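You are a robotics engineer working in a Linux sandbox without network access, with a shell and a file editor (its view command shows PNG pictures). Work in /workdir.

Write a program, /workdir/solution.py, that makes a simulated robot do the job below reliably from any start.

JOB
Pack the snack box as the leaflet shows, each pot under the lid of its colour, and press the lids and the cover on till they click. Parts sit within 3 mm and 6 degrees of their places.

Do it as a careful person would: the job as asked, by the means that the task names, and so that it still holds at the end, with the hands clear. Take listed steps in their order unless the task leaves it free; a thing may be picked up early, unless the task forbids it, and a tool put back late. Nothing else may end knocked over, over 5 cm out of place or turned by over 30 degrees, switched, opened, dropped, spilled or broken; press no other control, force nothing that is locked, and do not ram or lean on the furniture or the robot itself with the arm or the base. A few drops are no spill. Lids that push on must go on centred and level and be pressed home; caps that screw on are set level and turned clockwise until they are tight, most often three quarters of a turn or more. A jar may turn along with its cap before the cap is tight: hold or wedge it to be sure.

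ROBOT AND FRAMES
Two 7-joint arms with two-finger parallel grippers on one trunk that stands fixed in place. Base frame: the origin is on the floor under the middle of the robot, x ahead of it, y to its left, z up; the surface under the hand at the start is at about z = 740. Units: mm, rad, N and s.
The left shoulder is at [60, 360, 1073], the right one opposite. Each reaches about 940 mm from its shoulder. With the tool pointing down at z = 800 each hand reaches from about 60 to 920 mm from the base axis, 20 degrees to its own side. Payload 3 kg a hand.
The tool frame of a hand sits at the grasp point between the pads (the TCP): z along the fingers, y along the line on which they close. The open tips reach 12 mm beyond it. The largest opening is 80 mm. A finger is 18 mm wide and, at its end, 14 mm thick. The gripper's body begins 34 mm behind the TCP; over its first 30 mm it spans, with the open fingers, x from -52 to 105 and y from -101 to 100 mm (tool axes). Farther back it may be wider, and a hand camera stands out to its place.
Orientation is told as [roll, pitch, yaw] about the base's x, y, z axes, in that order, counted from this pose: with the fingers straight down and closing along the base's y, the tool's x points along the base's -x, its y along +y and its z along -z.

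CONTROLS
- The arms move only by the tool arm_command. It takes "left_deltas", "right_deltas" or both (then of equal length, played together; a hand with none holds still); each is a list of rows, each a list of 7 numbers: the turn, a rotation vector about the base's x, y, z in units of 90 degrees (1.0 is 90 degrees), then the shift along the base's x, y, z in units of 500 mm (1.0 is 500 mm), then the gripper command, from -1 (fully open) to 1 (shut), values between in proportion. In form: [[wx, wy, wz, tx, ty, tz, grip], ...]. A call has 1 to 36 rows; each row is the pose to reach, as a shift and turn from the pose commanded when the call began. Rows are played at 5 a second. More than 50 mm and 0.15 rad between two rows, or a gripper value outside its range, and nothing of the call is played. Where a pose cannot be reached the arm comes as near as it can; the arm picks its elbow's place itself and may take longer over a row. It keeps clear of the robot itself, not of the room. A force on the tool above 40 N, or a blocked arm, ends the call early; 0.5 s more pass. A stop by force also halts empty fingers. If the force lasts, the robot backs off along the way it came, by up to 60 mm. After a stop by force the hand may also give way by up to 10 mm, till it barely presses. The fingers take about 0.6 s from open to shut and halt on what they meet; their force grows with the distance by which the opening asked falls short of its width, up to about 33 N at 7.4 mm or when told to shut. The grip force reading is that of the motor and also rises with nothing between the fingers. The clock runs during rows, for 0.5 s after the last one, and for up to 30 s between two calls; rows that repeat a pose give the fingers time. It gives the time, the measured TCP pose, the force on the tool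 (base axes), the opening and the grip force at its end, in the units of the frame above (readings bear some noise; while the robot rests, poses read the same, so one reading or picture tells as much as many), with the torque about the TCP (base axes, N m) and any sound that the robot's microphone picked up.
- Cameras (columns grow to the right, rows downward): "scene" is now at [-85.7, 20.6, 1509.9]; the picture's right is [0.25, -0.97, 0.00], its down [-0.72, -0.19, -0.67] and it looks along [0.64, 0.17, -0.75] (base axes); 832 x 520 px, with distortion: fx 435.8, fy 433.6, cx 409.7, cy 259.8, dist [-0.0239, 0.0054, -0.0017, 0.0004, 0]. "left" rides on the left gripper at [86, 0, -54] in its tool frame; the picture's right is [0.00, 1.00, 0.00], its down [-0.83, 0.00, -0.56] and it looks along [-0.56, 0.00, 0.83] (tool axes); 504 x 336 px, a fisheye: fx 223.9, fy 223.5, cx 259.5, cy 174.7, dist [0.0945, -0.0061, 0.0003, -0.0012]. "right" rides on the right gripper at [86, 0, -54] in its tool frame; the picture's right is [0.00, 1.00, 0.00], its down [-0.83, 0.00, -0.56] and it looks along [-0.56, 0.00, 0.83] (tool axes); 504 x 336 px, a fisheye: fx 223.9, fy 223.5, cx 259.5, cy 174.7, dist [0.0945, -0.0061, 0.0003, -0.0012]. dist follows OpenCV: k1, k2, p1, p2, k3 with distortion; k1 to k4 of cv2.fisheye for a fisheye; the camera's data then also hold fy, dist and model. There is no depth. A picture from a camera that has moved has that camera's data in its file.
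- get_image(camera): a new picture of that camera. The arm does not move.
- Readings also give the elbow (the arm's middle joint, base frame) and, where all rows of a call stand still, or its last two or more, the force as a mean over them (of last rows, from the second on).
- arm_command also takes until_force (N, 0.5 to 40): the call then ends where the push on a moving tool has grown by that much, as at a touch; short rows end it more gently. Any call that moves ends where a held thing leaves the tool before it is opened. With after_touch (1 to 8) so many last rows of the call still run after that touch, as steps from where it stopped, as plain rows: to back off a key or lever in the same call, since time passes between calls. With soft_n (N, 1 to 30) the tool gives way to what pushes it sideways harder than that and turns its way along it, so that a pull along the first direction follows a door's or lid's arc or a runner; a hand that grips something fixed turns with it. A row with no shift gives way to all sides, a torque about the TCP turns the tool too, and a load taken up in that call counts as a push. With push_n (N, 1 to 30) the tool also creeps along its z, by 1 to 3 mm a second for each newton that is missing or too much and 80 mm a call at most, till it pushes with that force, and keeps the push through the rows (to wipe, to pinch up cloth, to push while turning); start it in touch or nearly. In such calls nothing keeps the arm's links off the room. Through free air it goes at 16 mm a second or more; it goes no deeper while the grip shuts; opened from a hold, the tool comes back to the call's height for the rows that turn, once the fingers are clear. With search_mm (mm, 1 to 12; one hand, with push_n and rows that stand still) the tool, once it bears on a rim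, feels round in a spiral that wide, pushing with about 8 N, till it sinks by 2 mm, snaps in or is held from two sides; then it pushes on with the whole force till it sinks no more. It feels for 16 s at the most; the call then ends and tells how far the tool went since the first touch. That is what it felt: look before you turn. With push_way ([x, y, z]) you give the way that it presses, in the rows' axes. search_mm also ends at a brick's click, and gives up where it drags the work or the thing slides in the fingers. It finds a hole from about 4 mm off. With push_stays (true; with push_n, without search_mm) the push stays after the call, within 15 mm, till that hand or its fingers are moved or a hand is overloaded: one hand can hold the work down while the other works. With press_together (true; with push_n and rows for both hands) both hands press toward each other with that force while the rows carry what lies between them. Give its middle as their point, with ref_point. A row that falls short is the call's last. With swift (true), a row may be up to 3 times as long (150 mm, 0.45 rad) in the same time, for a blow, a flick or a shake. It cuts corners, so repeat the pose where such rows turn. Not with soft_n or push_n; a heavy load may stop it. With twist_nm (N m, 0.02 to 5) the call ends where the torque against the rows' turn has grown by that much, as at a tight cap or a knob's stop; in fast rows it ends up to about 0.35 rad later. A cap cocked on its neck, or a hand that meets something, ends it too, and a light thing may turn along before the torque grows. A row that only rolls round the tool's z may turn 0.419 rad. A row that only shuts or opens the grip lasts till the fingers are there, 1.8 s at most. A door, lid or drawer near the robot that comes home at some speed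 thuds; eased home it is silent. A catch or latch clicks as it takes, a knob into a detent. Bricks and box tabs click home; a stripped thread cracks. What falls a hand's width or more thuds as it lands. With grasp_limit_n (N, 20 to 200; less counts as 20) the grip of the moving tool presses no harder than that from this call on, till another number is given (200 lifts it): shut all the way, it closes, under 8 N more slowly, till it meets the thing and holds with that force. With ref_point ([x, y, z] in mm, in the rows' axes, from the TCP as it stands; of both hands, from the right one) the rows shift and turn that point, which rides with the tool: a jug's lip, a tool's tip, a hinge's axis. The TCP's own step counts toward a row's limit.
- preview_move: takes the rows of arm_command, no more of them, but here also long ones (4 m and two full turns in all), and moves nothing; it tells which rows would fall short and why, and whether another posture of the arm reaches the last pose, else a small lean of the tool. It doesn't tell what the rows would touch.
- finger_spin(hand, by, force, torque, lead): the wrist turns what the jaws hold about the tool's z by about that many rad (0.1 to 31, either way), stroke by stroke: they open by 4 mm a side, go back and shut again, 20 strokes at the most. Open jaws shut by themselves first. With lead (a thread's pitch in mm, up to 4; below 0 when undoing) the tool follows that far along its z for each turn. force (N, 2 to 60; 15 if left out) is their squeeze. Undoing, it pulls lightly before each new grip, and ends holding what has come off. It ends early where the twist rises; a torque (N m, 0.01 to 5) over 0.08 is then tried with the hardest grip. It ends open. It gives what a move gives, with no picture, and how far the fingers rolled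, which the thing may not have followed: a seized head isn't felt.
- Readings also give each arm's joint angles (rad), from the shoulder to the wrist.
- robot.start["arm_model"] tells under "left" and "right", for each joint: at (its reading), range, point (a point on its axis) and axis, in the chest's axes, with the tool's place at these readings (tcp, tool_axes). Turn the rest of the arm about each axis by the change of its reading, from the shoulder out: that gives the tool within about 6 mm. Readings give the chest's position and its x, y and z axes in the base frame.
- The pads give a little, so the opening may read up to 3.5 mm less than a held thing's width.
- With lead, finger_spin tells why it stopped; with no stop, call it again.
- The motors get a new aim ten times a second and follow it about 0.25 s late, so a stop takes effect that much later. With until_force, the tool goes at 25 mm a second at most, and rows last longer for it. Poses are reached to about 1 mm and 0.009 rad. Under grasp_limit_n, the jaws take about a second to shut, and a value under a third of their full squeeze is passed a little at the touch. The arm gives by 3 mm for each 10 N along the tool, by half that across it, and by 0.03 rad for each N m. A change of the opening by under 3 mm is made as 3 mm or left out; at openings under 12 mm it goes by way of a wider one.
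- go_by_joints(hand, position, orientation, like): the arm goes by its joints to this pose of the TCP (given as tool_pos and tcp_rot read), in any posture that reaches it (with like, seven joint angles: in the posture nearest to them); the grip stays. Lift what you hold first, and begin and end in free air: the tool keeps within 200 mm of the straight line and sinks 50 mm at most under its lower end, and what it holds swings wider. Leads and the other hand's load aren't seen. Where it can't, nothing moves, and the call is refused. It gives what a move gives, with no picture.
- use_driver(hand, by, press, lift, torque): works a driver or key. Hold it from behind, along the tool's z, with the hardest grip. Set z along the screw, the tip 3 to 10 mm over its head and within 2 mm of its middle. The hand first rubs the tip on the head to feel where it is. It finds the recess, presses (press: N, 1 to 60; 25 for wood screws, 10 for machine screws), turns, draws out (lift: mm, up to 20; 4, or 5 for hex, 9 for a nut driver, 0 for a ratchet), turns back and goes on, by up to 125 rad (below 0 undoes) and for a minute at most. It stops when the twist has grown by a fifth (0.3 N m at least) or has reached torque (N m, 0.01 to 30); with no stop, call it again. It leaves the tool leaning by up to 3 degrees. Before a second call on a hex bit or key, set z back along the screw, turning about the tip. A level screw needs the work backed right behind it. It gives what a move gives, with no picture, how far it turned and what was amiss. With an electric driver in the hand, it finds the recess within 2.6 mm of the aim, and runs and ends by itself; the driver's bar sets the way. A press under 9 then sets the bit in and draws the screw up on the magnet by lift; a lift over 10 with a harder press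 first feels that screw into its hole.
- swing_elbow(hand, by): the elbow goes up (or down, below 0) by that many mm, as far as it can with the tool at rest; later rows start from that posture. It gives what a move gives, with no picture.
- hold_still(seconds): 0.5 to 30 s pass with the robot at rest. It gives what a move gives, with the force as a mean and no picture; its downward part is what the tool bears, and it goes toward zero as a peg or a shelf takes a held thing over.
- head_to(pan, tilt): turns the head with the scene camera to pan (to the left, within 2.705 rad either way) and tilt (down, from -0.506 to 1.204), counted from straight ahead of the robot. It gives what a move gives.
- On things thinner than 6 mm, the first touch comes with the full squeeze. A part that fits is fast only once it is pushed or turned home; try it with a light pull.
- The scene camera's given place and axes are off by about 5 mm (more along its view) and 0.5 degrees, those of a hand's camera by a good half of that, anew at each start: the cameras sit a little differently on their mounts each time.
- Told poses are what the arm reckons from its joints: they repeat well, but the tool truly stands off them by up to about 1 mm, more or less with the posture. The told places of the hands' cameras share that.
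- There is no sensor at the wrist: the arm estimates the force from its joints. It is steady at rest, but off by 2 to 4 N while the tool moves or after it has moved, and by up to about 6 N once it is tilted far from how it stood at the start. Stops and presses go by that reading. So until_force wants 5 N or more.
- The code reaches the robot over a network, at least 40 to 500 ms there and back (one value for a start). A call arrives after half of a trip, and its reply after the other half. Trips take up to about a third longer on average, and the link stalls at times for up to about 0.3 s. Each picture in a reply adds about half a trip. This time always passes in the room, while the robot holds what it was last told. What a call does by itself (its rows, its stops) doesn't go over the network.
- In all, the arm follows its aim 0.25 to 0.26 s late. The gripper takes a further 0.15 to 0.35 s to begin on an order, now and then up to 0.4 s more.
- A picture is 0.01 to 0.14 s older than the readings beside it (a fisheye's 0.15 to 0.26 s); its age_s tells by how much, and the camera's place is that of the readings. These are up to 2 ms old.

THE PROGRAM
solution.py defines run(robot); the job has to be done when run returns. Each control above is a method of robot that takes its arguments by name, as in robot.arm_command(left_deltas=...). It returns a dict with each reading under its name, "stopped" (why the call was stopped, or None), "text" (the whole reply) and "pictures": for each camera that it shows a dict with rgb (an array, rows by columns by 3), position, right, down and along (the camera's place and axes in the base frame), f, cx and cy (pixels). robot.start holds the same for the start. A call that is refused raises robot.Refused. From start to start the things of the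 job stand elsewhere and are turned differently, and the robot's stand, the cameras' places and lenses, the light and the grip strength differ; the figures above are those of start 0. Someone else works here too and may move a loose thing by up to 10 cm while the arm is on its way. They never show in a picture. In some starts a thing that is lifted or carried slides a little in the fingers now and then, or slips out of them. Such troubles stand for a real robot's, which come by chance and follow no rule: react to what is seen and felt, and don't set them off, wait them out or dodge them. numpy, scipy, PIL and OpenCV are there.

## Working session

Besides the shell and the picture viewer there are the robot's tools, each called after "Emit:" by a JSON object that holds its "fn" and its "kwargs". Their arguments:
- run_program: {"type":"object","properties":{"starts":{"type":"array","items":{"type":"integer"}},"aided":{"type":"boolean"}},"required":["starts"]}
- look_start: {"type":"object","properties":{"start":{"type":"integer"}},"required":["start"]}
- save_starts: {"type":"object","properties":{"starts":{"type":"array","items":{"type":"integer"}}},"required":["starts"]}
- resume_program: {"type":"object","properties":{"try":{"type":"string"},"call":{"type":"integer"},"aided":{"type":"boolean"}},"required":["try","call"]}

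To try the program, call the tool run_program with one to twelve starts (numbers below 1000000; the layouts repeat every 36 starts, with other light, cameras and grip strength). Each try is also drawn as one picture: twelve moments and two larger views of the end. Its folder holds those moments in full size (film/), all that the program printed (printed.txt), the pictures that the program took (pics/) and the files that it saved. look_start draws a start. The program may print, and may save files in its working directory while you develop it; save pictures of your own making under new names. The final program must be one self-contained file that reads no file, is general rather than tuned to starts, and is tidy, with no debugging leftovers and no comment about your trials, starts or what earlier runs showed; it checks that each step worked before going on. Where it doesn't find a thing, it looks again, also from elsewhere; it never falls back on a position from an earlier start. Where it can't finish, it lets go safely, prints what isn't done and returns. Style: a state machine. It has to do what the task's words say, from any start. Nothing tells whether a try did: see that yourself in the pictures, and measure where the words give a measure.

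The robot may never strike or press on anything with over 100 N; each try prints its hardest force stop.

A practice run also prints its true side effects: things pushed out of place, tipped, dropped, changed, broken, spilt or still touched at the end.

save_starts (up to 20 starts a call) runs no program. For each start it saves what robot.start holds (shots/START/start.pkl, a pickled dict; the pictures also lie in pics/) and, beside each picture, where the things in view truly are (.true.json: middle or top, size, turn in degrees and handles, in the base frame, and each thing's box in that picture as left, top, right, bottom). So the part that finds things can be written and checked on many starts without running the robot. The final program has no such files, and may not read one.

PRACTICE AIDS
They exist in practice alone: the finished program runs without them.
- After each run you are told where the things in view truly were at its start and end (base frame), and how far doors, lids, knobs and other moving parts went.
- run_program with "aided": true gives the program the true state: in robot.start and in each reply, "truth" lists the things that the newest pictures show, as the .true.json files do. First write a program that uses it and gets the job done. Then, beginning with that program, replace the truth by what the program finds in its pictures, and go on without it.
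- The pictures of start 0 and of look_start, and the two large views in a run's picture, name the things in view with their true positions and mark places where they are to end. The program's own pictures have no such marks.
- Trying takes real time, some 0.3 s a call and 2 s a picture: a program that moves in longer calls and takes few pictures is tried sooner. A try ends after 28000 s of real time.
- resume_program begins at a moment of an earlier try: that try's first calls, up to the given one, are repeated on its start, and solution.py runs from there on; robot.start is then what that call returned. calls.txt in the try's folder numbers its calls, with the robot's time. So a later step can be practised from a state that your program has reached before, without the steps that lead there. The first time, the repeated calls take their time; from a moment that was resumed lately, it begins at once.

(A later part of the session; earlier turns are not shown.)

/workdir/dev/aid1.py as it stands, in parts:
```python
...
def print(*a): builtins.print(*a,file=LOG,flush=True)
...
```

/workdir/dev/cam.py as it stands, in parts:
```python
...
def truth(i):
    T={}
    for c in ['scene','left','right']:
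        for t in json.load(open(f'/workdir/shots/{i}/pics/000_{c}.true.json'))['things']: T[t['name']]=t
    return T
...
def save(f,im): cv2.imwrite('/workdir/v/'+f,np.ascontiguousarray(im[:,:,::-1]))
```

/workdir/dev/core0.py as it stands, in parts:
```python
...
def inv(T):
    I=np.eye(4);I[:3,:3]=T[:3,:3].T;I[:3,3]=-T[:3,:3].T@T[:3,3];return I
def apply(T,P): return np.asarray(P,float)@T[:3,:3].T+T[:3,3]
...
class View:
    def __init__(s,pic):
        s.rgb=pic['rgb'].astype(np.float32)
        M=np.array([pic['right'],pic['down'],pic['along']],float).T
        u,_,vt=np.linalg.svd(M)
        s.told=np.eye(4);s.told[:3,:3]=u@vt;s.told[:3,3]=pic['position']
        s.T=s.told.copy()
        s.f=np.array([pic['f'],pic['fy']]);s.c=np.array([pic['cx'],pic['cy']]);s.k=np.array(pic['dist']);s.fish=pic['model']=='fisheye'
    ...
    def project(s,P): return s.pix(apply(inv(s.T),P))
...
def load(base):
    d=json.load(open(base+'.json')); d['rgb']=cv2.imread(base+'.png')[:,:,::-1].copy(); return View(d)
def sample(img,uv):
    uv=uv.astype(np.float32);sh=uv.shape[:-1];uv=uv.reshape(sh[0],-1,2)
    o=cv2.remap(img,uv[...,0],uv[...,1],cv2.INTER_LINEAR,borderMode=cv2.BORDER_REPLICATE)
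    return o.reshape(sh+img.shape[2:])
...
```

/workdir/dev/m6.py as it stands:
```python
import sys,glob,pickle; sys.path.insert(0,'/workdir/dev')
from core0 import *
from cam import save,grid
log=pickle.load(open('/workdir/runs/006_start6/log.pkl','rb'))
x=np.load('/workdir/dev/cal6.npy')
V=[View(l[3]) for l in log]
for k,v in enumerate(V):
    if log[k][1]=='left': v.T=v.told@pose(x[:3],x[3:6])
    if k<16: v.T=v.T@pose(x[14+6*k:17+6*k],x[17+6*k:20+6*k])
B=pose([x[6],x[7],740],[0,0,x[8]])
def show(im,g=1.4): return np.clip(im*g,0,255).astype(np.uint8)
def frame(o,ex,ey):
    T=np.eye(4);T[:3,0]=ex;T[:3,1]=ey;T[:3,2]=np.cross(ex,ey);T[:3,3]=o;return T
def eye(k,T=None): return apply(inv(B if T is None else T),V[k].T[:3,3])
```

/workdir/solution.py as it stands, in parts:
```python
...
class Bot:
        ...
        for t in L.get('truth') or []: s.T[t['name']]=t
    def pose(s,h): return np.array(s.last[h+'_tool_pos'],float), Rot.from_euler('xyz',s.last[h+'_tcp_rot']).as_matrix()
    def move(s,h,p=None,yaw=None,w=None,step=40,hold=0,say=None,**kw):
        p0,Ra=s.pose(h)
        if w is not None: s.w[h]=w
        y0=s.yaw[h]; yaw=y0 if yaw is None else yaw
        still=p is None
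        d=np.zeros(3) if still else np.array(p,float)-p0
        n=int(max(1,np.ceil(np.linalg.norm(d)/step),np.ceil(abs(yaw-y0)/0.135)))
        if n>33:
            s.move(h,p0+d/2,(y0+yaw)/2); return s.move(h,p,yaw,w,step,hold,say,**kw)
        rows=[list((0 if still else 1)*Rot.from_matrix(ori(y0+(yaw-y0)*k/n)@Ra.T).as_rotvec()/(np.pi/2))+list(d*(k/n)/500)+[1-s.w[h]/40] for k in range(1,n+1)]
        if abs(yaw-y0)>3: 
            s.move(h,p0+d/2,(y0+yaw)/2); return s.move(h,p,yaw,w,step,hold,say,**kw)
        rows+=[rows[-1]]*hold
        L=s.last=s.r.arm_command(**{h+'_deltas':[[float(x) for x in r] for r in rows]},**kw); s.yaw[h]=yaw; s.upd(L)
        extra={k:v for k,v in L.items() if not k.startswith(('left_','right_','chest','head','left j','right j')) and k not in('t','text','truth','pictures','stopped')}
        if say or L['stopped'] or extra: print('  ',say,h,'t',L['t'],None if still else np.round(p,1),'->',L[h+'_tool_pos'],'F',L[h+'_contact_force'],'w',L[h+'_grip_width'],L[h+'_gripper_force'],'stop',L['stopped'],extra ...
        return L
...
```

View /workdir/v/log.png

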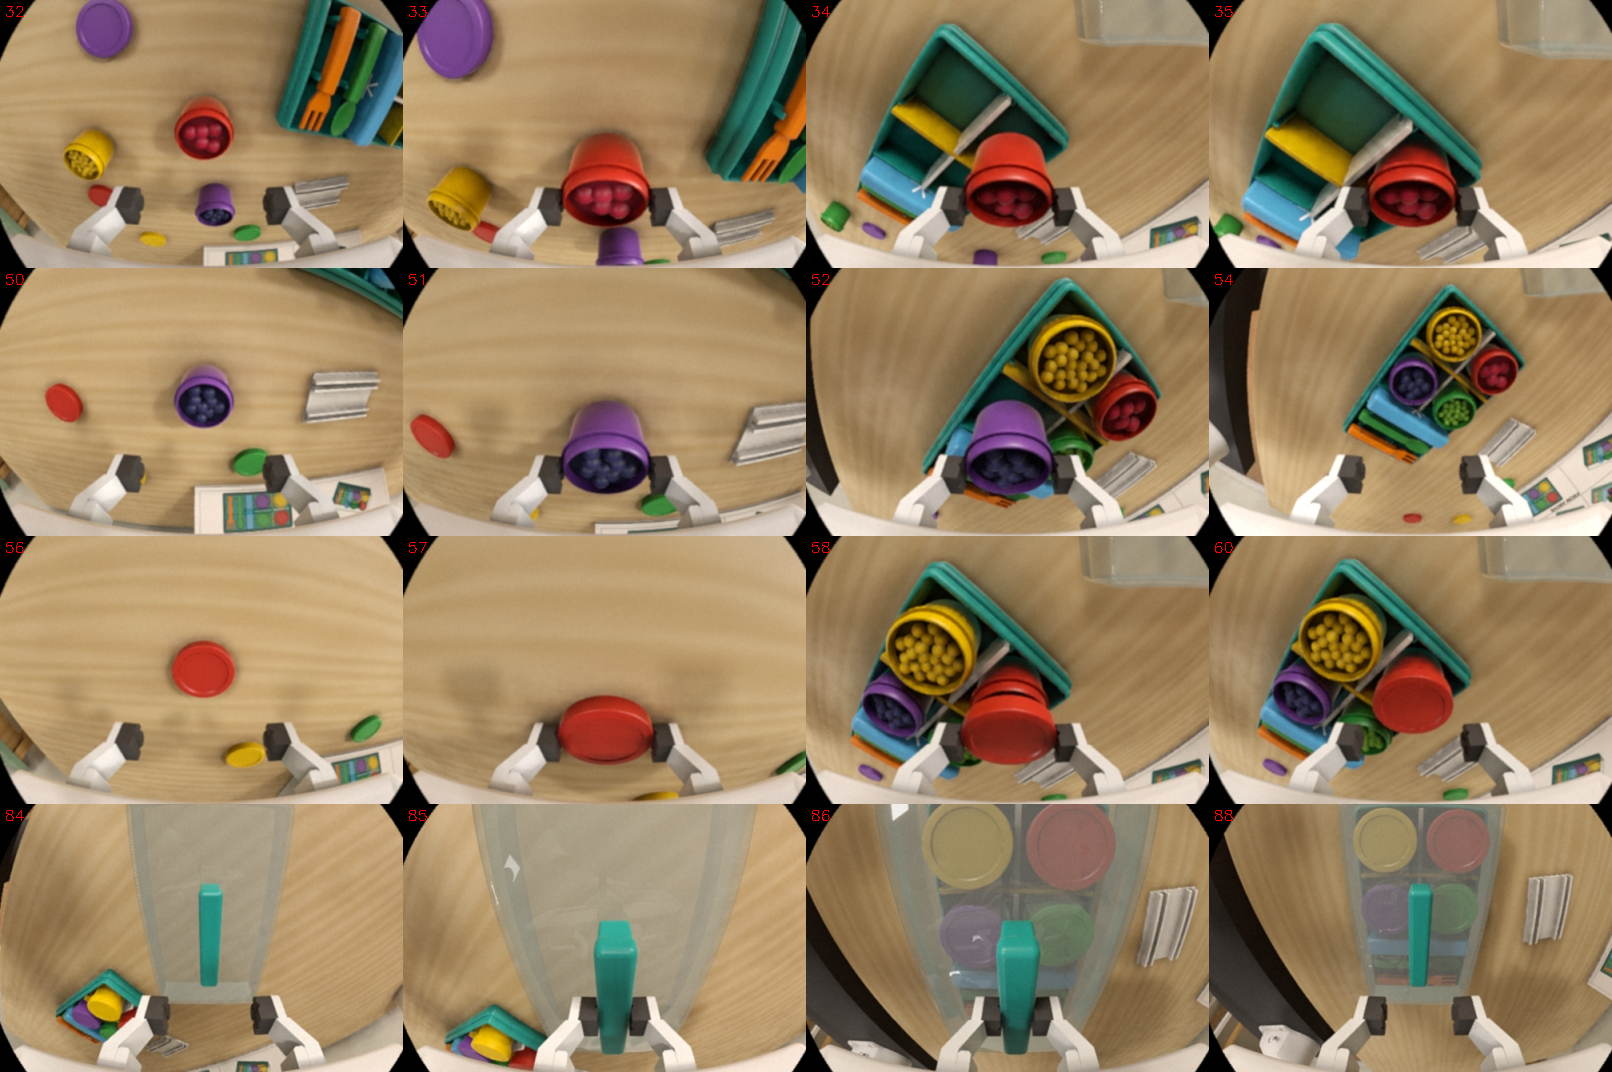

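```bash
cd /workdir; cat > dev/col.py <<'E'
import sys,glob,pickle; sys.path.insert(0,'dev')
from core0 import *
from cam import truth
import collections
def lg(c): c=np.log(np.asarray(c,float)+3); return np.stack([c[...,0]-c[...,1],c[...,2]-c[...,1],c.mean(-1)],-1)
D=collections.defaultdict(list)
for i in range(36):
    T=truth(i)
    for c in ['scene','left','right']:
        v=load(f'shots/{i}/pics/000_{c}')
        g=np.stack(np.meshgrid(np.arange(420,800,10),np.arange(-350,450,10),[740]),-1).reshape(-1,3).astype(float)
        Q=apply(inv(v.T),g); uv=v.project(g); H,W=v.rgb.shape[:2]
        ok=(Q[:,2]>0)&(uv[:,0]>60)&(uv[:,0]<W-60)&(uv[:,1]>5)&(uv[:,1]<(H-5 if c=='scene' else 230))
        px=lg(sample(v.rgb,uv[ok][None])[0]); m=np.median(px,0)
        for _ in range(4): m=np.median(px[np.linalg.norm(px[:,:2]-m[:2],axis=1)<0.1],0)
        D['table '+c].append(m)
        if c=='scene': continue
        fin=lg(v.rgb[296:304,np.r_[124:130,388:394]].reshape(-1,3)); D['finger'].append(np.median(fin,0)-m)
        for n,t in T.items():
            p=np.array(t['centre'],float)
            if 'cover' in n: p[2]=t['foot_top_z'][1]-4
            if 'box'==n[-3:]: p[2]=760
            u=v.project(p)
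            if 80<u[0]<W-80 and 10<u[1]<225 and apply(inv(v.T),p)[2]>0:
                D[n].append(lg(sample(v.rgb,u[None,None])[0,0])-m)
for n,a in D.items():
    a=np.array(a); print(f'{n:22s}',len(a),np.percentile(a,[5,50,95],axis=0).T.round(2).tolist())
E
python3 dev/col.py; python3 - <<'E'
import sys,pickle; sys.path.insert(0,'/workdir/dev')
from core0 import *
def lg(c): c=np.log(np.asarray(c,float)+3); return np.stack([c[...,0]-c[...,1],c[...,2]-c[...,1],c.mean(-1)],-1)
for s in (6,8,10):
  log=pickle.load(open(f'/workdir/runs/008_start{s}/log.pkl','rb'))
  for cam in ('left','right'):
    M=[]
    for l in log:
        if l[0]!=cam: continue
        px=lg(l[2]['rgb'][20:300:4,60:440:4].reshape(-1,3)); px=px[(px[:,0]>0.03)&(px[:,0]<0.45)&(px[:,1]<-0.1)&(px[:,1]>-0.7)]; m=np.median(px,0); M.append(m)
    print(s,cam,np.percentile(M,[0,10,50,90,100],axis=0).T.round(2).tolist())
E
```

```text
table scene            36 [[0.12, 0.16, 0.2], [-0.42, -0.35, -0.28], [4.82, 4.95, 5.09]]
table left             36 [[0.1, 0.15, 0.21], [-0.42, -0.37, -0.26], [4.67, 4.92, 5.05]]
finger                 72 [[-0.16, -0.13, -0.11], [0.22, 0.27, 0.33], [-0.21, -0.04, 0.21]]
teal snack box         45 [[-2.55, -1.53, -1.26], [0.19, 0.24, 0.27], [-1.54, -0.75, -0.44]]
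white divider          50 [[-0.14, -0.1, -0.08], [0.21, 0.25, 0.28], [-0.23, 0.1, 0.31]]
orange toddler fork    24 [[0.27, 0.46, 0.5], [-1.76, -1.12, -0.64], [-0.85, -0.56, -0.22]]
purple snack pot       39 [[-0.19, -0.12, 0.41], [0.68, 0.84, 1.1], [-1.54, -0.9, -0.57]]
red pot lid            39 [[0.97, 1.07, 1.15], [-0.06, 0.0, 0.07], [-0.91, -0.74, -0.63]]
yellow pot lid         39 [[0.04, 0.05, 0.07], [-3.61, -3.06, -1.93], [-1.09, -0.91, -0.55]]
snack box cover        31 [[-1.55, -1.36, -1.06], [0.23, 0.25, 0.27], [-0.46, -0.37, -0.23]]
small drainer          50 [[-0.13, -0.1, -0.07], [0.17, 0.24, 0.28], [-0.45, 0.07, 0.35]]
table right            36 [[0.09, 0.16, 0.21], [-0.41, -0.35, -0.27], [4.8, 4.97, 5.11]]
red snack pot          39 [[0.61, 1.18, 1.58], [0.04, 0.6, 0.76], [-1.47, -0.9, -0.28]]
green snack pot        34 [[-0.94, -0.57, -0.48], [-1.32, -0.78, -0.47], [-1.29, -0.84, -0.54]]
yellow snack pot       43 [[0.04, 0.08, 0.17], [-2.82, -1.61, -0.85], [-1.35, -0.62, -0.26]]
green pot lid          53 [[-1.06, -0.97, -0.89], [-0.57, -0.49, -0.45], [-0.75, -0.6, -0.52]]
purple pot lid         36 [[0.31, 0.35, 0.39], [0.97, 1.03, 1.08], [-0.48, -0.38, -0.29]]
yellow divider         48 [[0.04, 0.08, 0.12], [-1.92, -1.01, -0.49], [-0.97, -0.64, -0.29]]
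ice pack               31 [[-0.78, -0.72, -0.47], [0.47, 0.53, 0.57], [-0.33, -0.08, 0.16]]
green toddler spoon    26 [[-0.99, -0.86, -0.49], [-0.52, -0.43, -0.3], [-0.65, -0.48, -0.23]]
6 left [[0.08, 0.17, 0.19, 0.2, 0.23], [-0.41, -0.38, -0.37, -0.33, -0.17], [4.61, 4.66, 4.74, 4.82, 5.03]]
6 right [[0.17, 0.17, 0.18, 0.2, 0.2], [-0.38, -0.37, -0.34, -0.32, -0.32], [4.78, 4.8, 4.88, 5.0, 5.07]]
8 left [[0.06, 0.14, 0.15, 0.16, 0.16], [-0.35, -0.34, -0.32, -0.29, -0.17], [4.76, 4.88, 4.95, 5.04, 5.11]]
8 right [[0.22, 0.22, 0.23, 0.25, 0.25], [-0.4, -0.39, -0.38, -0.36, -0.35], [4.67, 4.72, 4.88, 5.01, 5.06]]
10 left [[0.07, 0.14, 0.18, 0.2, 0.21], [-0.42, -0.4, -0.38, -0.33, -0.2], [4.51, 4.61, 4.8, 4.9, 4.95]]
10 right [[0.13, 0.15, 0.17, 0.18, 0.2], [-0.4, -0.38, -0.36, -0.3, -0.26], [4.62, 4.63, 4.67, 4.86, 4.92]]
```

```bash
mkdir -p /workdir/src; cd /workdir; cat > src/a_geom.py <<'E'
"""Packs the snack box as its leaflet shows.

Every part is a set of convex solids. Its pose comes from fitting the outline of those solids
to the pictures. A state machine takes the parts in the leaflet's order: find, grasp, carry,
set in, press, check. Units are mm, rad and N; poses are 4 x 4 matrices in the base frame.
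"""
import itertools
from dataclasses import dataclass, field

import cv2
import numpy as np
from scipy.spatial import ConvexHull
from scipy.spatial.transform import Rotation

PI = np.pi
X, Y, Z = np.eye(3)
TABLE = 740.0


# ---------------------------------------------------------------- geometry

def norm(v):
    return np.linalg.norm(v, axis=-1)


def unit(v):
    return v / np.maximum(norm(v), 1e-12)[..., None]


def wrap(angle):
    return (angle + PI) % (2 * PI) - PI


def turned(vector):
    return cv2.Rodrigues(np.array(vector, float))[0]


def turn_of(matrix):
    return Rotation.from_matrix(matrix[:3, :3]).as_rotvec()


def pose(place=(0, 0, 0), turn=(0, 0, 0)):
    result = np.eye(4)
    result[:3, :3], result[:3, 3] = turned(turn), place
    return result


def frame(place, y, z):
    result = np.eye(4)
    result[:3] = np.column_stack([np.cross(y, z), y, z, place])
    return result


def inverse(at):
    result = np.eye(4)
    result[:3, :3], result[:3, 3] = at[:3, :3].T, -at[:3, :3].T @ at[:3, 3]
    return result


def apply(at, points):
    return np.asarray(points, float) @ at[:3, :3].T + at[:3, 3]


def raised(at, height):
    return pose(height * Z) @ at


def nudged(at, twist, pivot):
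    """The pose after a shift (twist[:3]) and a turn (twist[3:]) about the pivot."""
    return pose(pivot + twist[:3], twist[3:]) @ pose(-pivot) @ at


def lean(axis):
    return np.arccos(np.clip(axis[2], -1, 1))


def heading(vector):
    return np.arctan2(vector[1], vector[0])


def bearing(angle):
    return np.array([np.cos(angle), np.sin(angle), 0.0])


class Solid:
    """The convex hull of some points."""

    def __init__(self, points):
        self.points = np.asarray(points, float)
        hull = ConvexHull(self.points)
        facet, corner = np.nonzero(hull.neighbors > np.arange(len(hull.simplices))[:, None])
        sides = hull.equations[[facet, hull.neighbors[facet, corner]]]
        ends = hull.simplices[facet[:, None], (corner[:, None] + [1, 2]) % 3]
        bent = (sides[0, :, :3] * sides[1, :, :3]).sum(1) < 1 - 1e-7
        self.sides, self.edges = sides[:, bent], ends[bent]
        self.planes = np.unique(hull.equations.round(5), axis=0)
        self.low, self.high = self.points.min(0), self.points.max(0)
        self.middle = self.points.mean(0)
        self.radius = norm(self.points - self.middle).max()

    def gap(self, points):
        """How far each point is outside, at least; negative inside."""
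        return (points @ self.planes[:, :3].T + self.planes[:, 3]).max(-1)

    def outline(self, eye, step):
        """Points of the outline seen from the eye, `step` rad apart, and their outward normals."""
        front = self.sides @ np.append(eye, 1) > 0
        a, b = self.points[self.edges[front[0] != front[1]].T] - eye
        arcs = norm(unit(a) - unit(b))
        marks = np.arange(step / 2, arcs.sum(), step)
        edge = np.searchsorted(arcs.cumsum(), marks)
        share = ((arcs.cumsum()[edge] - marks) / arcs[edge])[:, None]
        points = eye + share * a[edge] + (1 - share) * b[edge]
        normals = unit(np.cross(a[edge], b[edge]))
        return points, normals * np.sign((normals * (points - self.middle)).sum(1))[:, None]

    def entry(self, eye, points):
        """Where the ray from the eye (0) through each point (1) enters; inf where it misses."""
        result = np.full(len(points), np.inf)
        near = norm(np.cross(unit(points - eye), self.middle - eye)) < self.radius
        if near.any():
            slope = (points[near] - eye) @ self.planes[:, :3].T + 1e-12
            cross = -(self.planes @ np.append(eye, 1)) / slope
            enter = np.where(slope < 0, cross, 0).max(1)
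            leave = np.where(slope > 0, cross, np.inf).min(1)
            result[near] = np.where(np.maximum(enter, 0) < leave, enter, np.inf)
        return result


def block(xs, ys, zs, radius=0.0):
    """Points of a cuboid with rounded edges."""
    ball = unit(np.array([v for v in itertools.product((0, 0.5, 1), repeat=3) if max(v) == 1]))
    corners = []
    for signs in itertools.product((0, 1), repeat=3):
        way = 2 * np.array(signs) - 1
        corner = np.array([span[s] for span, s in zip((xs, ys, zs), signs)]) - way * radius
        corners.append(corner + way * radius * ball if radius else [corner])
    return np.vstack(corners)


def lathe(*profile, half=(0, 0), at=(0, 0)):
    """Points of rings (radius, z), drawn apart into rounded oblongs by `half`."""
    ways = np.array([bearing(a)[:2] for a in (np.arange(40) + 0.5) * PI / 20])
    return np.vstack([np.column_stack([r * ways + np.sign(ways) * half + at, np.full(40, z)])
                      for r, z in profile])
E
cat > src/c_view.py <<'E'


# ---------------------------------------------------------------- pictures

WOOD = np.array([0.16, -0.36])      # log of red and of blue over green, after white balance
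HUES = {                            # middle and half width of the hue in degrees, least saturation
    "red": (25, 20, 0.24), "orange": (53, 13, 0.31), "yellow": (80, 12, 0.29),
    "green": (143, 32, 0.14), "teal": (198, 15, 0.13), "blue": (232, 18, 0.08),
    "purple": (298, 42, 0.06),
}


def ramp(value):
    return np.clip(value + 0.5, 0, 1)


def likeness(rgb, colour):
    """How well each pixel has that colour, from 0 to 1."""
    total = rgb.sum(-1) + 15
    a = (rgb[..., 0] - rgb[..., 1]) / total
    b = (rgb[..., 0] + rgb[..., 1] - 2 * rgb[..., 2]) / total / 3 ** 0.5
    saturation = np.hypot(a, b)
    if colour == "white":
        return ramp((0.065 - np.hypot(a - 0.015, b - 0.04)) / 0.03) * ramp((total - 170) / 60)
    if colour == "wood":
        return ramp((0.07 - np.hypot(a - 0.065, b - 0.17)) / 0.03)
    hue, width, least = HUES[colour]
    off = np.abs(np.degrees(wrap(np.arctan2(b, a) - np.radians(hue))))
    return ramp((width - off) / 8) * ramp((saturation - least) / 0.06)


def balance(rgb):
    """Gains that give the table top, the commonest colour, its standard tint."""
    logs = np.log(rgb[::4, ::4].reshape(-1, 3) + 3.0)
    tints = logs[:, [0, 2]] - logs[:, [1]]
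    tint = WOOD
    for spread in (0.16, 0.1, 0.07, 0.07):
        near = norm(tints - tint) < spread
        if near.sum() > 200:
            tint = np.median(tints[near], axis=0)
    red, blue = np.exp(np.clip(WOOD - tint, -0.13, 0.13))
    return np.array([red, 1, blue], np.float32)


def sample(image, pixels):
    flat = pixels.reshape(-1, 2).astype(np.float32)
    padded = np.vstack([flat, np.zeros((-len(flat) % 1024 or 1024, 2), np.float32)])
    values = cv2.remap(image, padded.reshape(-1, 1024, 2), None, cv2.INTER_LINEAR)
    return values.reshape((-1,) + image.shape[2:])[:len(flat)].reshape(pixels.shape[:-1] + image.shape[2:])


class View:
    """A picture with its camera. `doubt` is how far off the camera may be (mm, rad);
    `screens` are the posed solids of the robot that hide a part of it."""

    def __init__(self, picture, mount, doubt, screens=()):
        self.rgb = picture["rgb"].astype(np.float32) * balance(picture["rgb"])
        left, _, right = np.linalg.svd(np.column_stack([picture[k] for k in ("right", "down", "along")]))
        self.at = frame(picture["position"], *(left @ right).T[1:]) @ mount
        self.focal = np.array([picture["f"], picture["fy"]])
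        self.centre = np.array([picture["cx"], picture["cy"]])
        self.lens = picture["dist"]
        self.fisheye = picture["model"] == "fisheye"
        self.doubt = np.repeat(doubt, 3)
        self.screens = list(screens)
        self.masks = {}

    def project(self, points, at=None):
        """Pixels of the points, and whether each lies in the picture."""
        x, y, z = np.moveaxis(apply(inverse(self.at if at is None else at), points), -1, 0)
        k = self.lens
        radius = np.hypot(x, y) + 1e-9
        angle = np.arctan2(radius, z)
        if self.fisheye:
            gain = angle * np.polyval([k[3], k[2], k[1], k[0], 1], np.minimum(angle, 1.3) ** 2) / radius
            u, v = gain * x, gain * y
        else:
            a, b = x / np.maximum(z, radius / 3), y / np.maximum(z, radius / 3)
            square = a * a + b * b
            gain = np.polyval([k[4], k[1], k[0], 1], square)
            u = a * gain + 2 * k[2] * a * b + k[3] * (square + 2 * a * a)
            v = b * gain + 2 * k[3] * a * b + k[2] * (square + 2 * b * b)
        pixels = np.stack([u, v], -1) * self.focal + self.centre
        height, width = self.rgb.shape[:2]
        inside = (pixels > 2).all(-1) & (pixels < [width - 3, height - 3]).all(-1) & (angle < 1.0)
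        return pixels, inside

    def mask(self, colour):
        if colour not in self.masks:
            self.masks[colour] = likeness(cv2.GaussianBlur(self.rgb, (0, 0), 0.6), colour).astype(np.float32)
        return self.masks[colour]

    def shows(self, points, colour):
        """The likeness to that colour at each point, and whether the point is in the picture."""
        pixels, inside = self.project(points)
        return sample(self.mask(colour), pixels) * inside, inside

    def hidden(self, points, others):
        """Whether the robot or one of the other (solid, pose) pairs stands before each point."""
        result = np.zeros(len(points), bool)
        for solid, at in self.screens + others:
            back = inverse(at)
            result |= solid.entry(apply(back, self.at[:3, 3]), apply(back, points)) < 0.985
        return result

    def outline(self, shape, at, others, camera):
        """The visible outline of a shape: points, outward normals and mm per pixel."""
        eye = apply(inverse(at), camera[:3, 3])
        pixel = 1 / self.focal[0]
        step = np.clip(shape.radius / norm(eye - shape.middle) / 25, 1.5 * pixel, 4 * pixel)
        points, normals = [], []
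        for solid in shape.solids:
            rim, out = solid.outline(eye, step)
            beyond = rim + out * norm(rim - eye)[:, None] * pixel * 1.5
            bare = np.ones(len(rim), bool)
            for other in shape.solids:
                if other is not solid:
                    bare &= np.isinf(other.entry(eye, beyond))
            points.append(rim[bare])
            normals.append(out[bare])
        points, normals = apply(at, np.vstack(points)), np.vstack(normals) @ at[:3, :3].T
        scale = norm(points - camera[:3, 3]) * pixel
        seen = self.project(points, camera)[1]
        for shift in (-2, 2):
            seen[seen] &= ~self.hidden((points + normals * scale[:, None] * shift)[seen], others)
        return points[seen], normals[seen], scale[seen]

    def edges(self, points, normals, scale, colour, reach, camera):
        """Looks along each normal, `reach` pixels either way, for the end of that colour.
        Gives how many pixels out it lies, and whether there is one."""
        steps = np.arange(-reach - 4, reach + 4.1, 0.5)
        pixels, inside = self.project(points[:, None] + (normals * scale[:, None])[:, None] * steps[:, None], camera)
        like = sample(self.mask(colour), pixels)
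        inner = np.maximum(like[:, 1:-15], (like[:, 3:-13] + like[:, 5:-11]) / 2)
        outer = (like[:, 11:-5] + like[:, 14:-2]) / 2
        fall = (inner - outer) * inside[:, 14:-2] * inside[:, 2:-14]
        sharp = like[:, 6:-10] - like[:, 10:-6]
        best = (np.minimum(fall, 0.7) + 0.4 * sharp - 0.25 * np.abs(steps[8:-8]) / reach).argmax(1)
        rows = np.arange(len(points))
        window = best[:, None] + np.arange(1, 16)
        colours = sample(self.rgb, pixels[rows[:, None], window])
        way = unit(colours[:, :5].mean(1) - colours[:, -5:].mean(1))
        slope = ((colours[:, :-2] - colours[:, 2:]) * way[:, None]).sum(-1) * np.hanning(19)[3:-3] ** 0.5
        weight = np.maximum(slope - 0.5 * slope.max(1, keepdims=True), 0) + 1e-9
        offset = (weight * steps[window[:, 1:-1]]).sum(1) / weight.sum(1)
        return offset, fall[rows, best] > 0.4
E
python3 - <<'E'
import sys,pickle; sys.path.insert(0,'/workdir/dev')
from m6 import *
ims=[cv2.resize(show(V[k].rgb,1.2),None,fx=1.6,fy=1.6,interpolation=cv2.INTER_CUBIC) for k in (16,17,36,37)]
save('a.png',np.vstack([np.hstack(ims[:2]),np.hstack(ims[2:])]))
E
```

```text
(no output)
```

View /workdir/v/a.png

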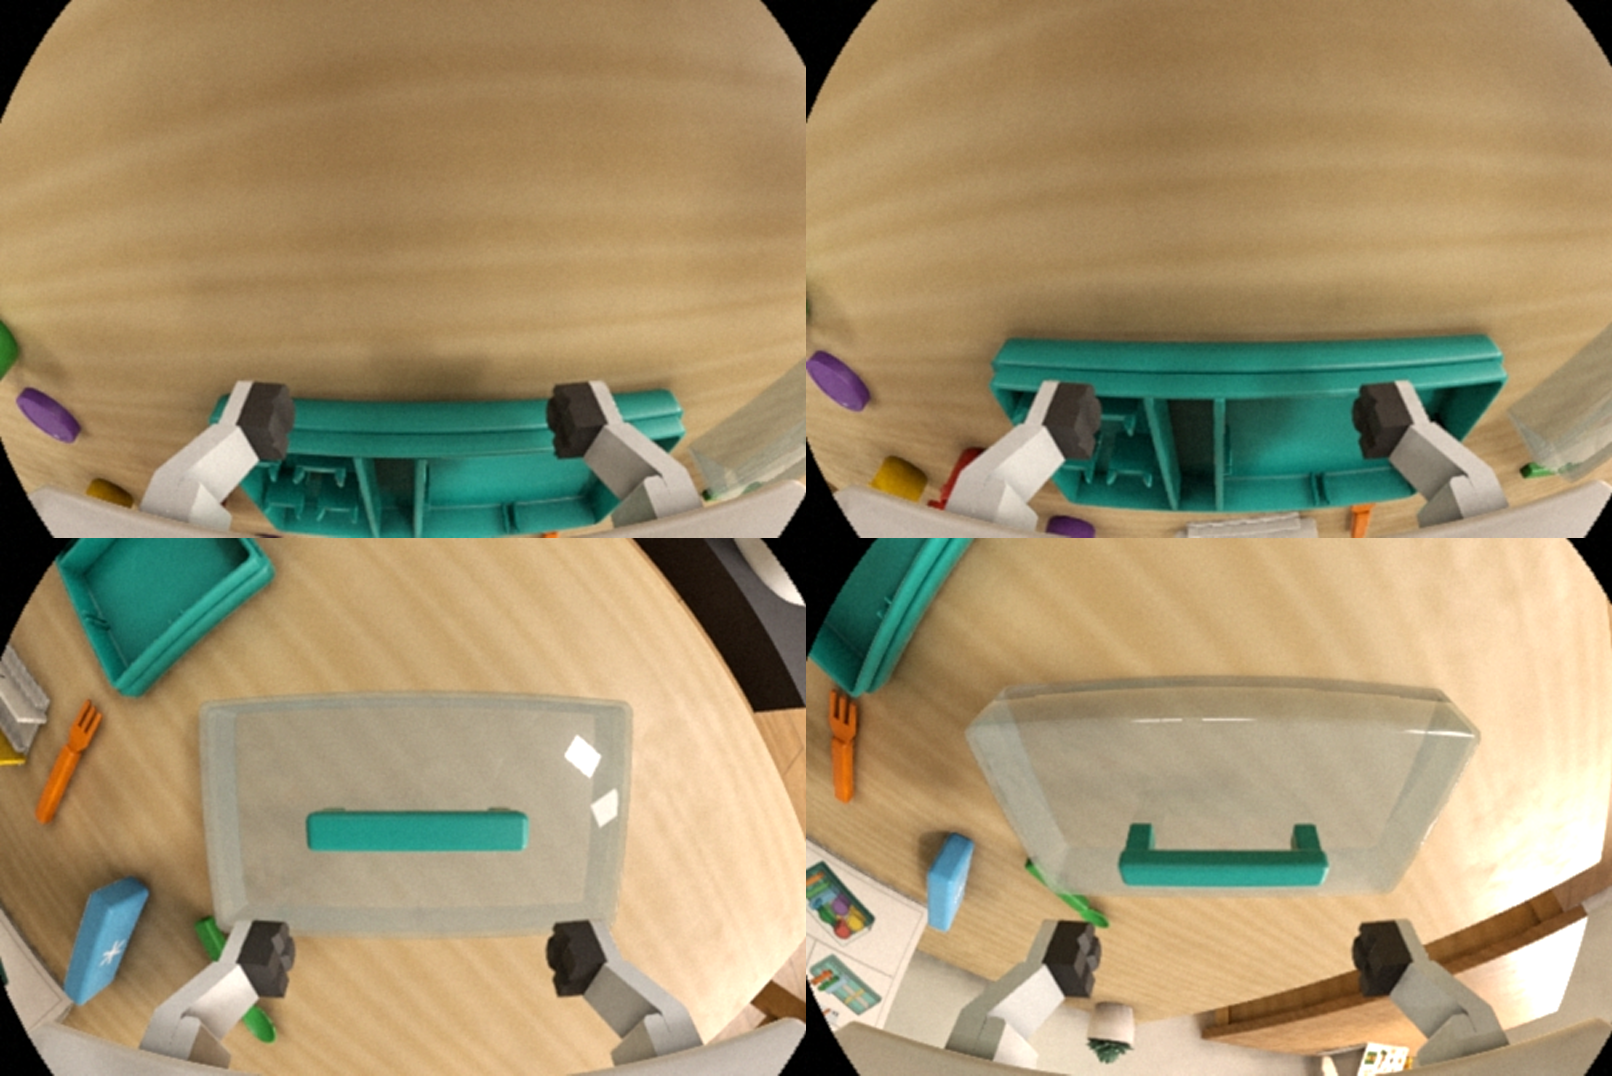

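```bash
cd /workdir; cat > src/d_fit.py <<'E'


# ---------------------------------------------------------------- finding things

FLAT = np.array([20, 20, 0.3, 0.002, 0.002, 0.4])       # how far a pose may be off: on the table,
FREE = np.array([15, 15, 15, 0.3, 0.3, 0.3])            # anywhere
WIDE, NARROW = (16, 10, 6, 3, 2), (7, 4, 2, 2)          # reach of the edge search, round by round


@dataclass
class Fit:
    at: np.ndarray
    support: float          # the share of the visible outline that the pictures bear out
    count: int              # on so many points
    cameras: list
    mount: np.ndarray


def fit(shape, guess, views, others=(), doubt=FLAT, reaches=WIDE, calibrate=False):
    """Moves the shape till its outline lies on the edges in the views. Each camera may give within
    its own doubt; with `calibrate` they also share an unknown error of the mount."""
    others = list(others)
    pivot = apply(guess, shape.middle)
    spread = np.concatenate([doubt, np.repeat([3, 0.008], 3) if calibrate else np.full(6, 1e-6)]
                            + [view.doubt for view in views])
    state = np.zeros(len(spread))

    def unpack():
        mount = pose(state[6:9], state[9:12])
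        return (nudged(guess, state[:6], pivot), mount,
                [view.at @ mount @ pose(own[:3], own[3:]) for view, own in zip(views, state[12:].reshape(-1, 6))])

    for reach in reaches:
        at, mount, cameras = unpack()
        rows, offsets, count = [np.zeros((0, len(state)))], [np.zeros(0)], 0
        for index, (view, camera) in enumerate(zip(views, cameras)):
            points, normals, scale = view.outline(shape, at, others, camera)
            if len(points) < 5:
                continue
            offset, found = view.edges(points, normals, scale, shape.colour, reach, camera)
            count += len(points)
            row = np.zeros((len(points), len(state)))
            row[:, :6] = np.hstack([normals, np.cross(points - pivot - state[:3], normals)])
            own = np.hstack([normals @ camera[:3, :3], np.cross(points - camera[:3, 3], normals) @ camera[:3, :3]])
            row[:, 6:12] = row[:, 12 + 6 * index:18 + 6 * index] = -own
            rows.append((row / scale[:, None])[found])
            offsets.append(offset[found])
        rows, offsets = np.vstack(rows) * spread, np.concatenate(offsets)
        step = np.zeros(len(state))
        for tolerance in np.geomspace(reach, max(0.7, reach / 5), 5):
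            weight = 1 / (1 + ((offsets - rows @ step) / tolerance) ** 2) ** 2 / (1.5 * tolerance) ** 2
            step = np.linalg.solve(rows.T @ (rows * weight[:, None]) + np.eye(len(state)),
                                   rows.T @ (weight * offsets) - state / spread)
        state += step * spread
    at, mount, cameras = unpack()
    return Fit(at, (np.abs(offsets - rows @ step) < 1.1).sum() / max(count, 1), count, cameras, mount)
E
cat > dev/shapes0.py <<'E'
import sys,pickle,glob,json
for f in ('a_geom','c_view','d_fit'): exec(open(f'/workdir/src/{f}.py').read())
class Shape:
    def __init__(s,colour,*pts):
        s.colour=colour; s.solids=[Solid(p) for p in pts]; P=np.vstack(pts); s.middle=(P.min(0)+P.max(0))/2; s.radius=norm(P-s.middle).max()
def pm(a): return (-a,a)
GEN={
 'box':(lambda p:[lathe((2,p['z0']+1.5),(2,p['zt']-1.5),(0.5,p['z0']),(0.5,p['zt']),half=(p['x']-2,p['y']-2)),block(pm(p['fx']),pm(p['fy']),(p['f0'],p['f1']),1)],dict(x=117,y=64,z0=0,zt=30,fx=120.5,fy=67.5,f0=14,f1=18)),
 'white':(lambda p:[np.vstack([block(pm(p['x']),pm(p['y']),(p['zc'],p['z']),0.8),block(pm(p['xb']),pm(p['yb']),(0,1))])],dict(x=63.5,y=2.0,z=30,zc=6,xb=61.5,yb=1.5)),
 'yellow':(lambda p:[np.vstack([block(pm(p['x']),pm(p['y']),(p['zc'],p['z']),0.8),block(pm(p['xb']),pm(p['yb']),(0,1))])],dict(x=59.5,y=2.0,z=30,zc=6,xb=57.5,yb=1.5)),
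 'ice':(lambda p:[block(pm(p['x']),pm(p['y']),(p['z0'],p['z']),p['r'])],dict(x=11,y=58.5,z=46,z0=0,r=4)),
 'spoon':(lambda p:[block(pm(p['x']),(p['y0'],p['y1']),(0,p['z']),p['r']),lathe((1,p['bz']),(0.85,(p['bz']+p['b0'])/2),(0.4,p['b0']))*[p['bx'],p['by'],1]+[0,p['bc'],0]],dict(x=7,y0=-57,y1=17,z=12,r=2.5,bz=8,b0=3,bx=12,by=20,bc=36)),
 'fork':(lambda p:[block(pm(p['x']),(p['y0'],p['y1']),(0,p['z']),p['r']),block(pm(p['hx']),(p['h0'],p['h1']),(p['z0'],p['z1']),1)],dict(x=7,y0=-57,y1=17,z=12,r=2.5,hx=11,h0=20,h1=57,z0=4,z1=8)),
 'pot':(lambda p:[lathe((p['r0']-2,p['z0']),(p['r0'],p['z0']+2),(p['r1'],36)),lathe((p['rc'],p['c0']),(p['rc'],p['c1'])),lathe((p['rn'],36),(p['rn'],p['z']))],dict(r0=22,z0=0,r1=25,rc=27,c0=34,c1=37,rn=25.5,z=44)),
 'lid':(lambda p:[lathe((p['r0'],p['z0']),(p['r'],p['z']-1.5),(p['rt'],p['z']))],dict(r0=28,r=28,z0=0,z=10,rt=26.5)),
 'cover':(lambda p:[block(pm(p['x']),pm(p['y']),(p['z0'],p['z']),p['r'])]+[block(sorted([s*p['p0'],s*p['p1']]),pm(p['py']),(p['pz'],65)) for s in(-1,1)],dict(x=50,y=9,z0=61,z=73,r=3,p0=35,p1=47,py=7,pz=38)),
}
KIND={'teal snack box':('box','teal'),'white divider':('white','white'),'yellow divider':('yellow','yellow'),'ice pack':('ice','blue'),'green toddler spoon':('spoon','green'),'orange toddler fork':('fork','orange'),'snack box cover':('cover','teal')}
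for c in ('red','green','yellow','purple'): KIND[c+' snack pot']=('pot',c); KIND[c+' pot lid']=('lid',c)
try:
    for k,p in json.load(open('/workdir/dev/shapes.json')).items(): GEN[k][1].update({a:b for a,b in p.items() if a in GEN[k][1]})
except FileNotFoundError: pass
def build(): return {n:Shape(c,*GEN[k][0](GEN[k][1])) for n,(k,c) in KIND.items()}
def tpose(t): return pose(t['centre'][:2]+[t['foot_top_z'][0]],np.radians(t['yaw'])*Z)
TIP=Solid(block(pm(10),(-1,15),(-7,13))); ARM=Solid(np.vstack([block(pm(11),(6,15),(-3,0)),block(pm(11),(14,36),(-36,-20))])); BODY=Solid(block(pm(21),pm(104),(-105,-33)))
def tool(L,h): 
    T=np.eye(4); T[:3,:3]=Rotation.from_euler('xyz',L[h+'_tcp_rot']).as_matrix()@np.diag([-1,1,-1]); T[:3,3]=L[h+'_tool_pos']; return T
def screens(L,h):
    T=tool(L,h); w=L[h+'_grip_width']
    return [(BODY,T)]+[(s,T@pose(turn=a*Z)@pose(Y*w/2)) for a in(0,PI) for s in(TIP,ARM)]
def draw(v,items,others=(),s=2,cam=None,crop=None):
    im=cv2.resize(np.clip(v.rgb*1.1,0,255).astype(np.uint8),None,fx=s,fy=s,interpolation=cv2.INTER_CUBIC); cam=v.at if cam is None else cam; U=[]
    for sh,at in items:
        P,N,sc=v.outline(sh,at,[o for o in others if o[1] is not at],cam)
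        if not len(P): continue
        off,ok=v.edges(P,N,sc,sh.colour,2,cam); uv=(v.project(P,cam)[0]+0.5)*s-0.5; U.append(uv)
        for u,o,k in zip(uv,off,ok): cv2.circle(im,(int(round(u[0])),int(round(u[1]))),1,(0,0,255) if k and abs(o)<1.1 else (255,0,255),-1)
    if crop and U:
        U=np.vstack(U); c=((U.min(0)+U.max(0))/2).astype(int); im=cv2.copyMakeBorder(im,crop,crop,crop,crop,0)[c[1]+crop//2:c[1]+crop//2+crop,c[0]+crop//2:c[0]+crop//2+crop]
    return im
def mosaic(ims,cols,name='a.png'):
    ims=list(ims)
    while len(ims)%cols: ims.append(np.zeros_like(ims[0]))
    cv2.imwrite('/workdir/v/'+name,np.vstack([np.hstack(ims[k:k+cols]) for k in range(0,len(ims),cols)])[:,:,::-1])
E
python3 - <<'E'
import pickle
log=pickle.load(open('/workdir/runs/006_start6/log.pkl','rb')); print([type(x) for x in log[0]], len(log[0]), list(log[0][2].keys())[:30])
E
cat runs/006_start6/solution.py | tail -50
```

```text
[<class 'str'>, <class 'str'>, <class 'dict'>, <class 'dict'>] 4 ['stopped', 'text', 't', 'left_tool_pos', 'left_tcp_rot', 'left_contact_force', 'left_mean force', 'left_ft_torque', 'left_grip_width', 'left_gripper_force', 'left_joint angles', 'left_elbow', 'right_tool_pos', 'right_tcp_rot', 'right_contact_force', 'right_mean force', 'right_ft_torque', 'right_grip_width', 'right_gripper_force', 'right_joint angles', 'right_elbow', 'chest position', 'chest axes', 'head pan, tilt', 'pictures']
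            b.look('left',c+x*ex,125,yaw+dy,0.6); shot('left','box')
            b.look('left',c+x*ex,135,yaw+dy,0.1); shot('left','box')
    b.move('left',[c[0],c[1],950],ori(0))
    # low side views of the box
    b.move('left',[400,0,900],ori(-0.14)); b.move('left',[370,20,790],ori(-0.14)); shot('left','side')
    b.move('left',[400,20,800],ori(-0.14)); shot('left','side')
    b.move('left',[400,0,900],ori(0))
    b.move('left',[600,100,950],ori())
    c=C('small drainer')+[0,0,12]
    b.look('left',c,130,0.08,0.6); shot('left','div')
    b.look('left',c,140,0.08,0.0); shot('left','div')
    b.move('left',[600,100,950],ori(-1.5))
    b.look('left',c,130,-1.5,0.7); shot('left','div')
    b.move('left',[600,0,950],ori(-2.4))
    b.look('left',c,140,-2.6,0.7); shot('left','div')
    b.move('left',[600,100,950],ori(-1.5))
    b.move('left',[600,100,950],ori())
    for n,ys in [('orange toddler fork',[0.09,-1.48]),('green toddler spoon',[-0.4,-1.97]),('ice pack',[0.17,-1.4]),('snack box cover',[-0.75,0.82])]:
        c=C(n)
        for y in ys:
            d=190 if 'cover' in n else 150
            b.move('left',[c[0],c[1],930],ori(y))
            b.look('left',c,d,y,0.15); shot('left',n)
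            b.look('left',c,d,y,0.8); shot('left',n)
            b.move('left',[c[0],c[1],930],ori(y))
    b.move('left',[500,150,900],ori())
    for n in ['red snack pot','purple pot lid']:
        c=C(n)
        b.move('right',[c[0],c[1],930],ori())
        b.look('right',c,140,0,0.1); shot('right',n)
        b.look('right',c,140,0,0.7); shot('right',n)
        b.move('right',[c[0],c[1],930],ori())
    b.move('left',[500,150,900],ori())
    for g in [-1,-0.5,0,0.5,1]:
        b.move('left',[490,20,880],ori(),grip=g,hold=4); shot('left','grip')
    b.move('left',[500,150,900],ori(),grip=-1)
    # the right camera looks at the left hand from the side
    b.move('right',[500,-150,950],ori(np.pi/2))
    b.look('right',[500,150,930],330,np.pi/2,1.4); shot('right','hand')
    b.move('left',[500,150,900],ori(np.pi/2)); shot('right','hand')
    b.move('left',[500,150,900],ori(np.pi/2),grip=1,hold=4); shot('right','hand')
    b.move('left',[500,150,900],ori(0))
    b.move('left',[500,150,900],ori(-np.pi/2)); shot('right','hand')
    b.move('left',[500,150,900],ori(0),grip=-1)
    pickle.dump(log,open('log.pkl','wb'))
    p0,_=b.pose('left')
    for tilt in [0,0.3,0.6,0.75]:
        w=[0,-tilt/(np.pi/2),0]
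        rows=[w+list((np.array([x,360,750])-p0)/500)+[-1] for x in range(820,960,10)]
        r=robot.preview_move(left_deltas=[[float(v) for v in r] for r in rows]); print(tilt,r['text'],[k for k in r])
```

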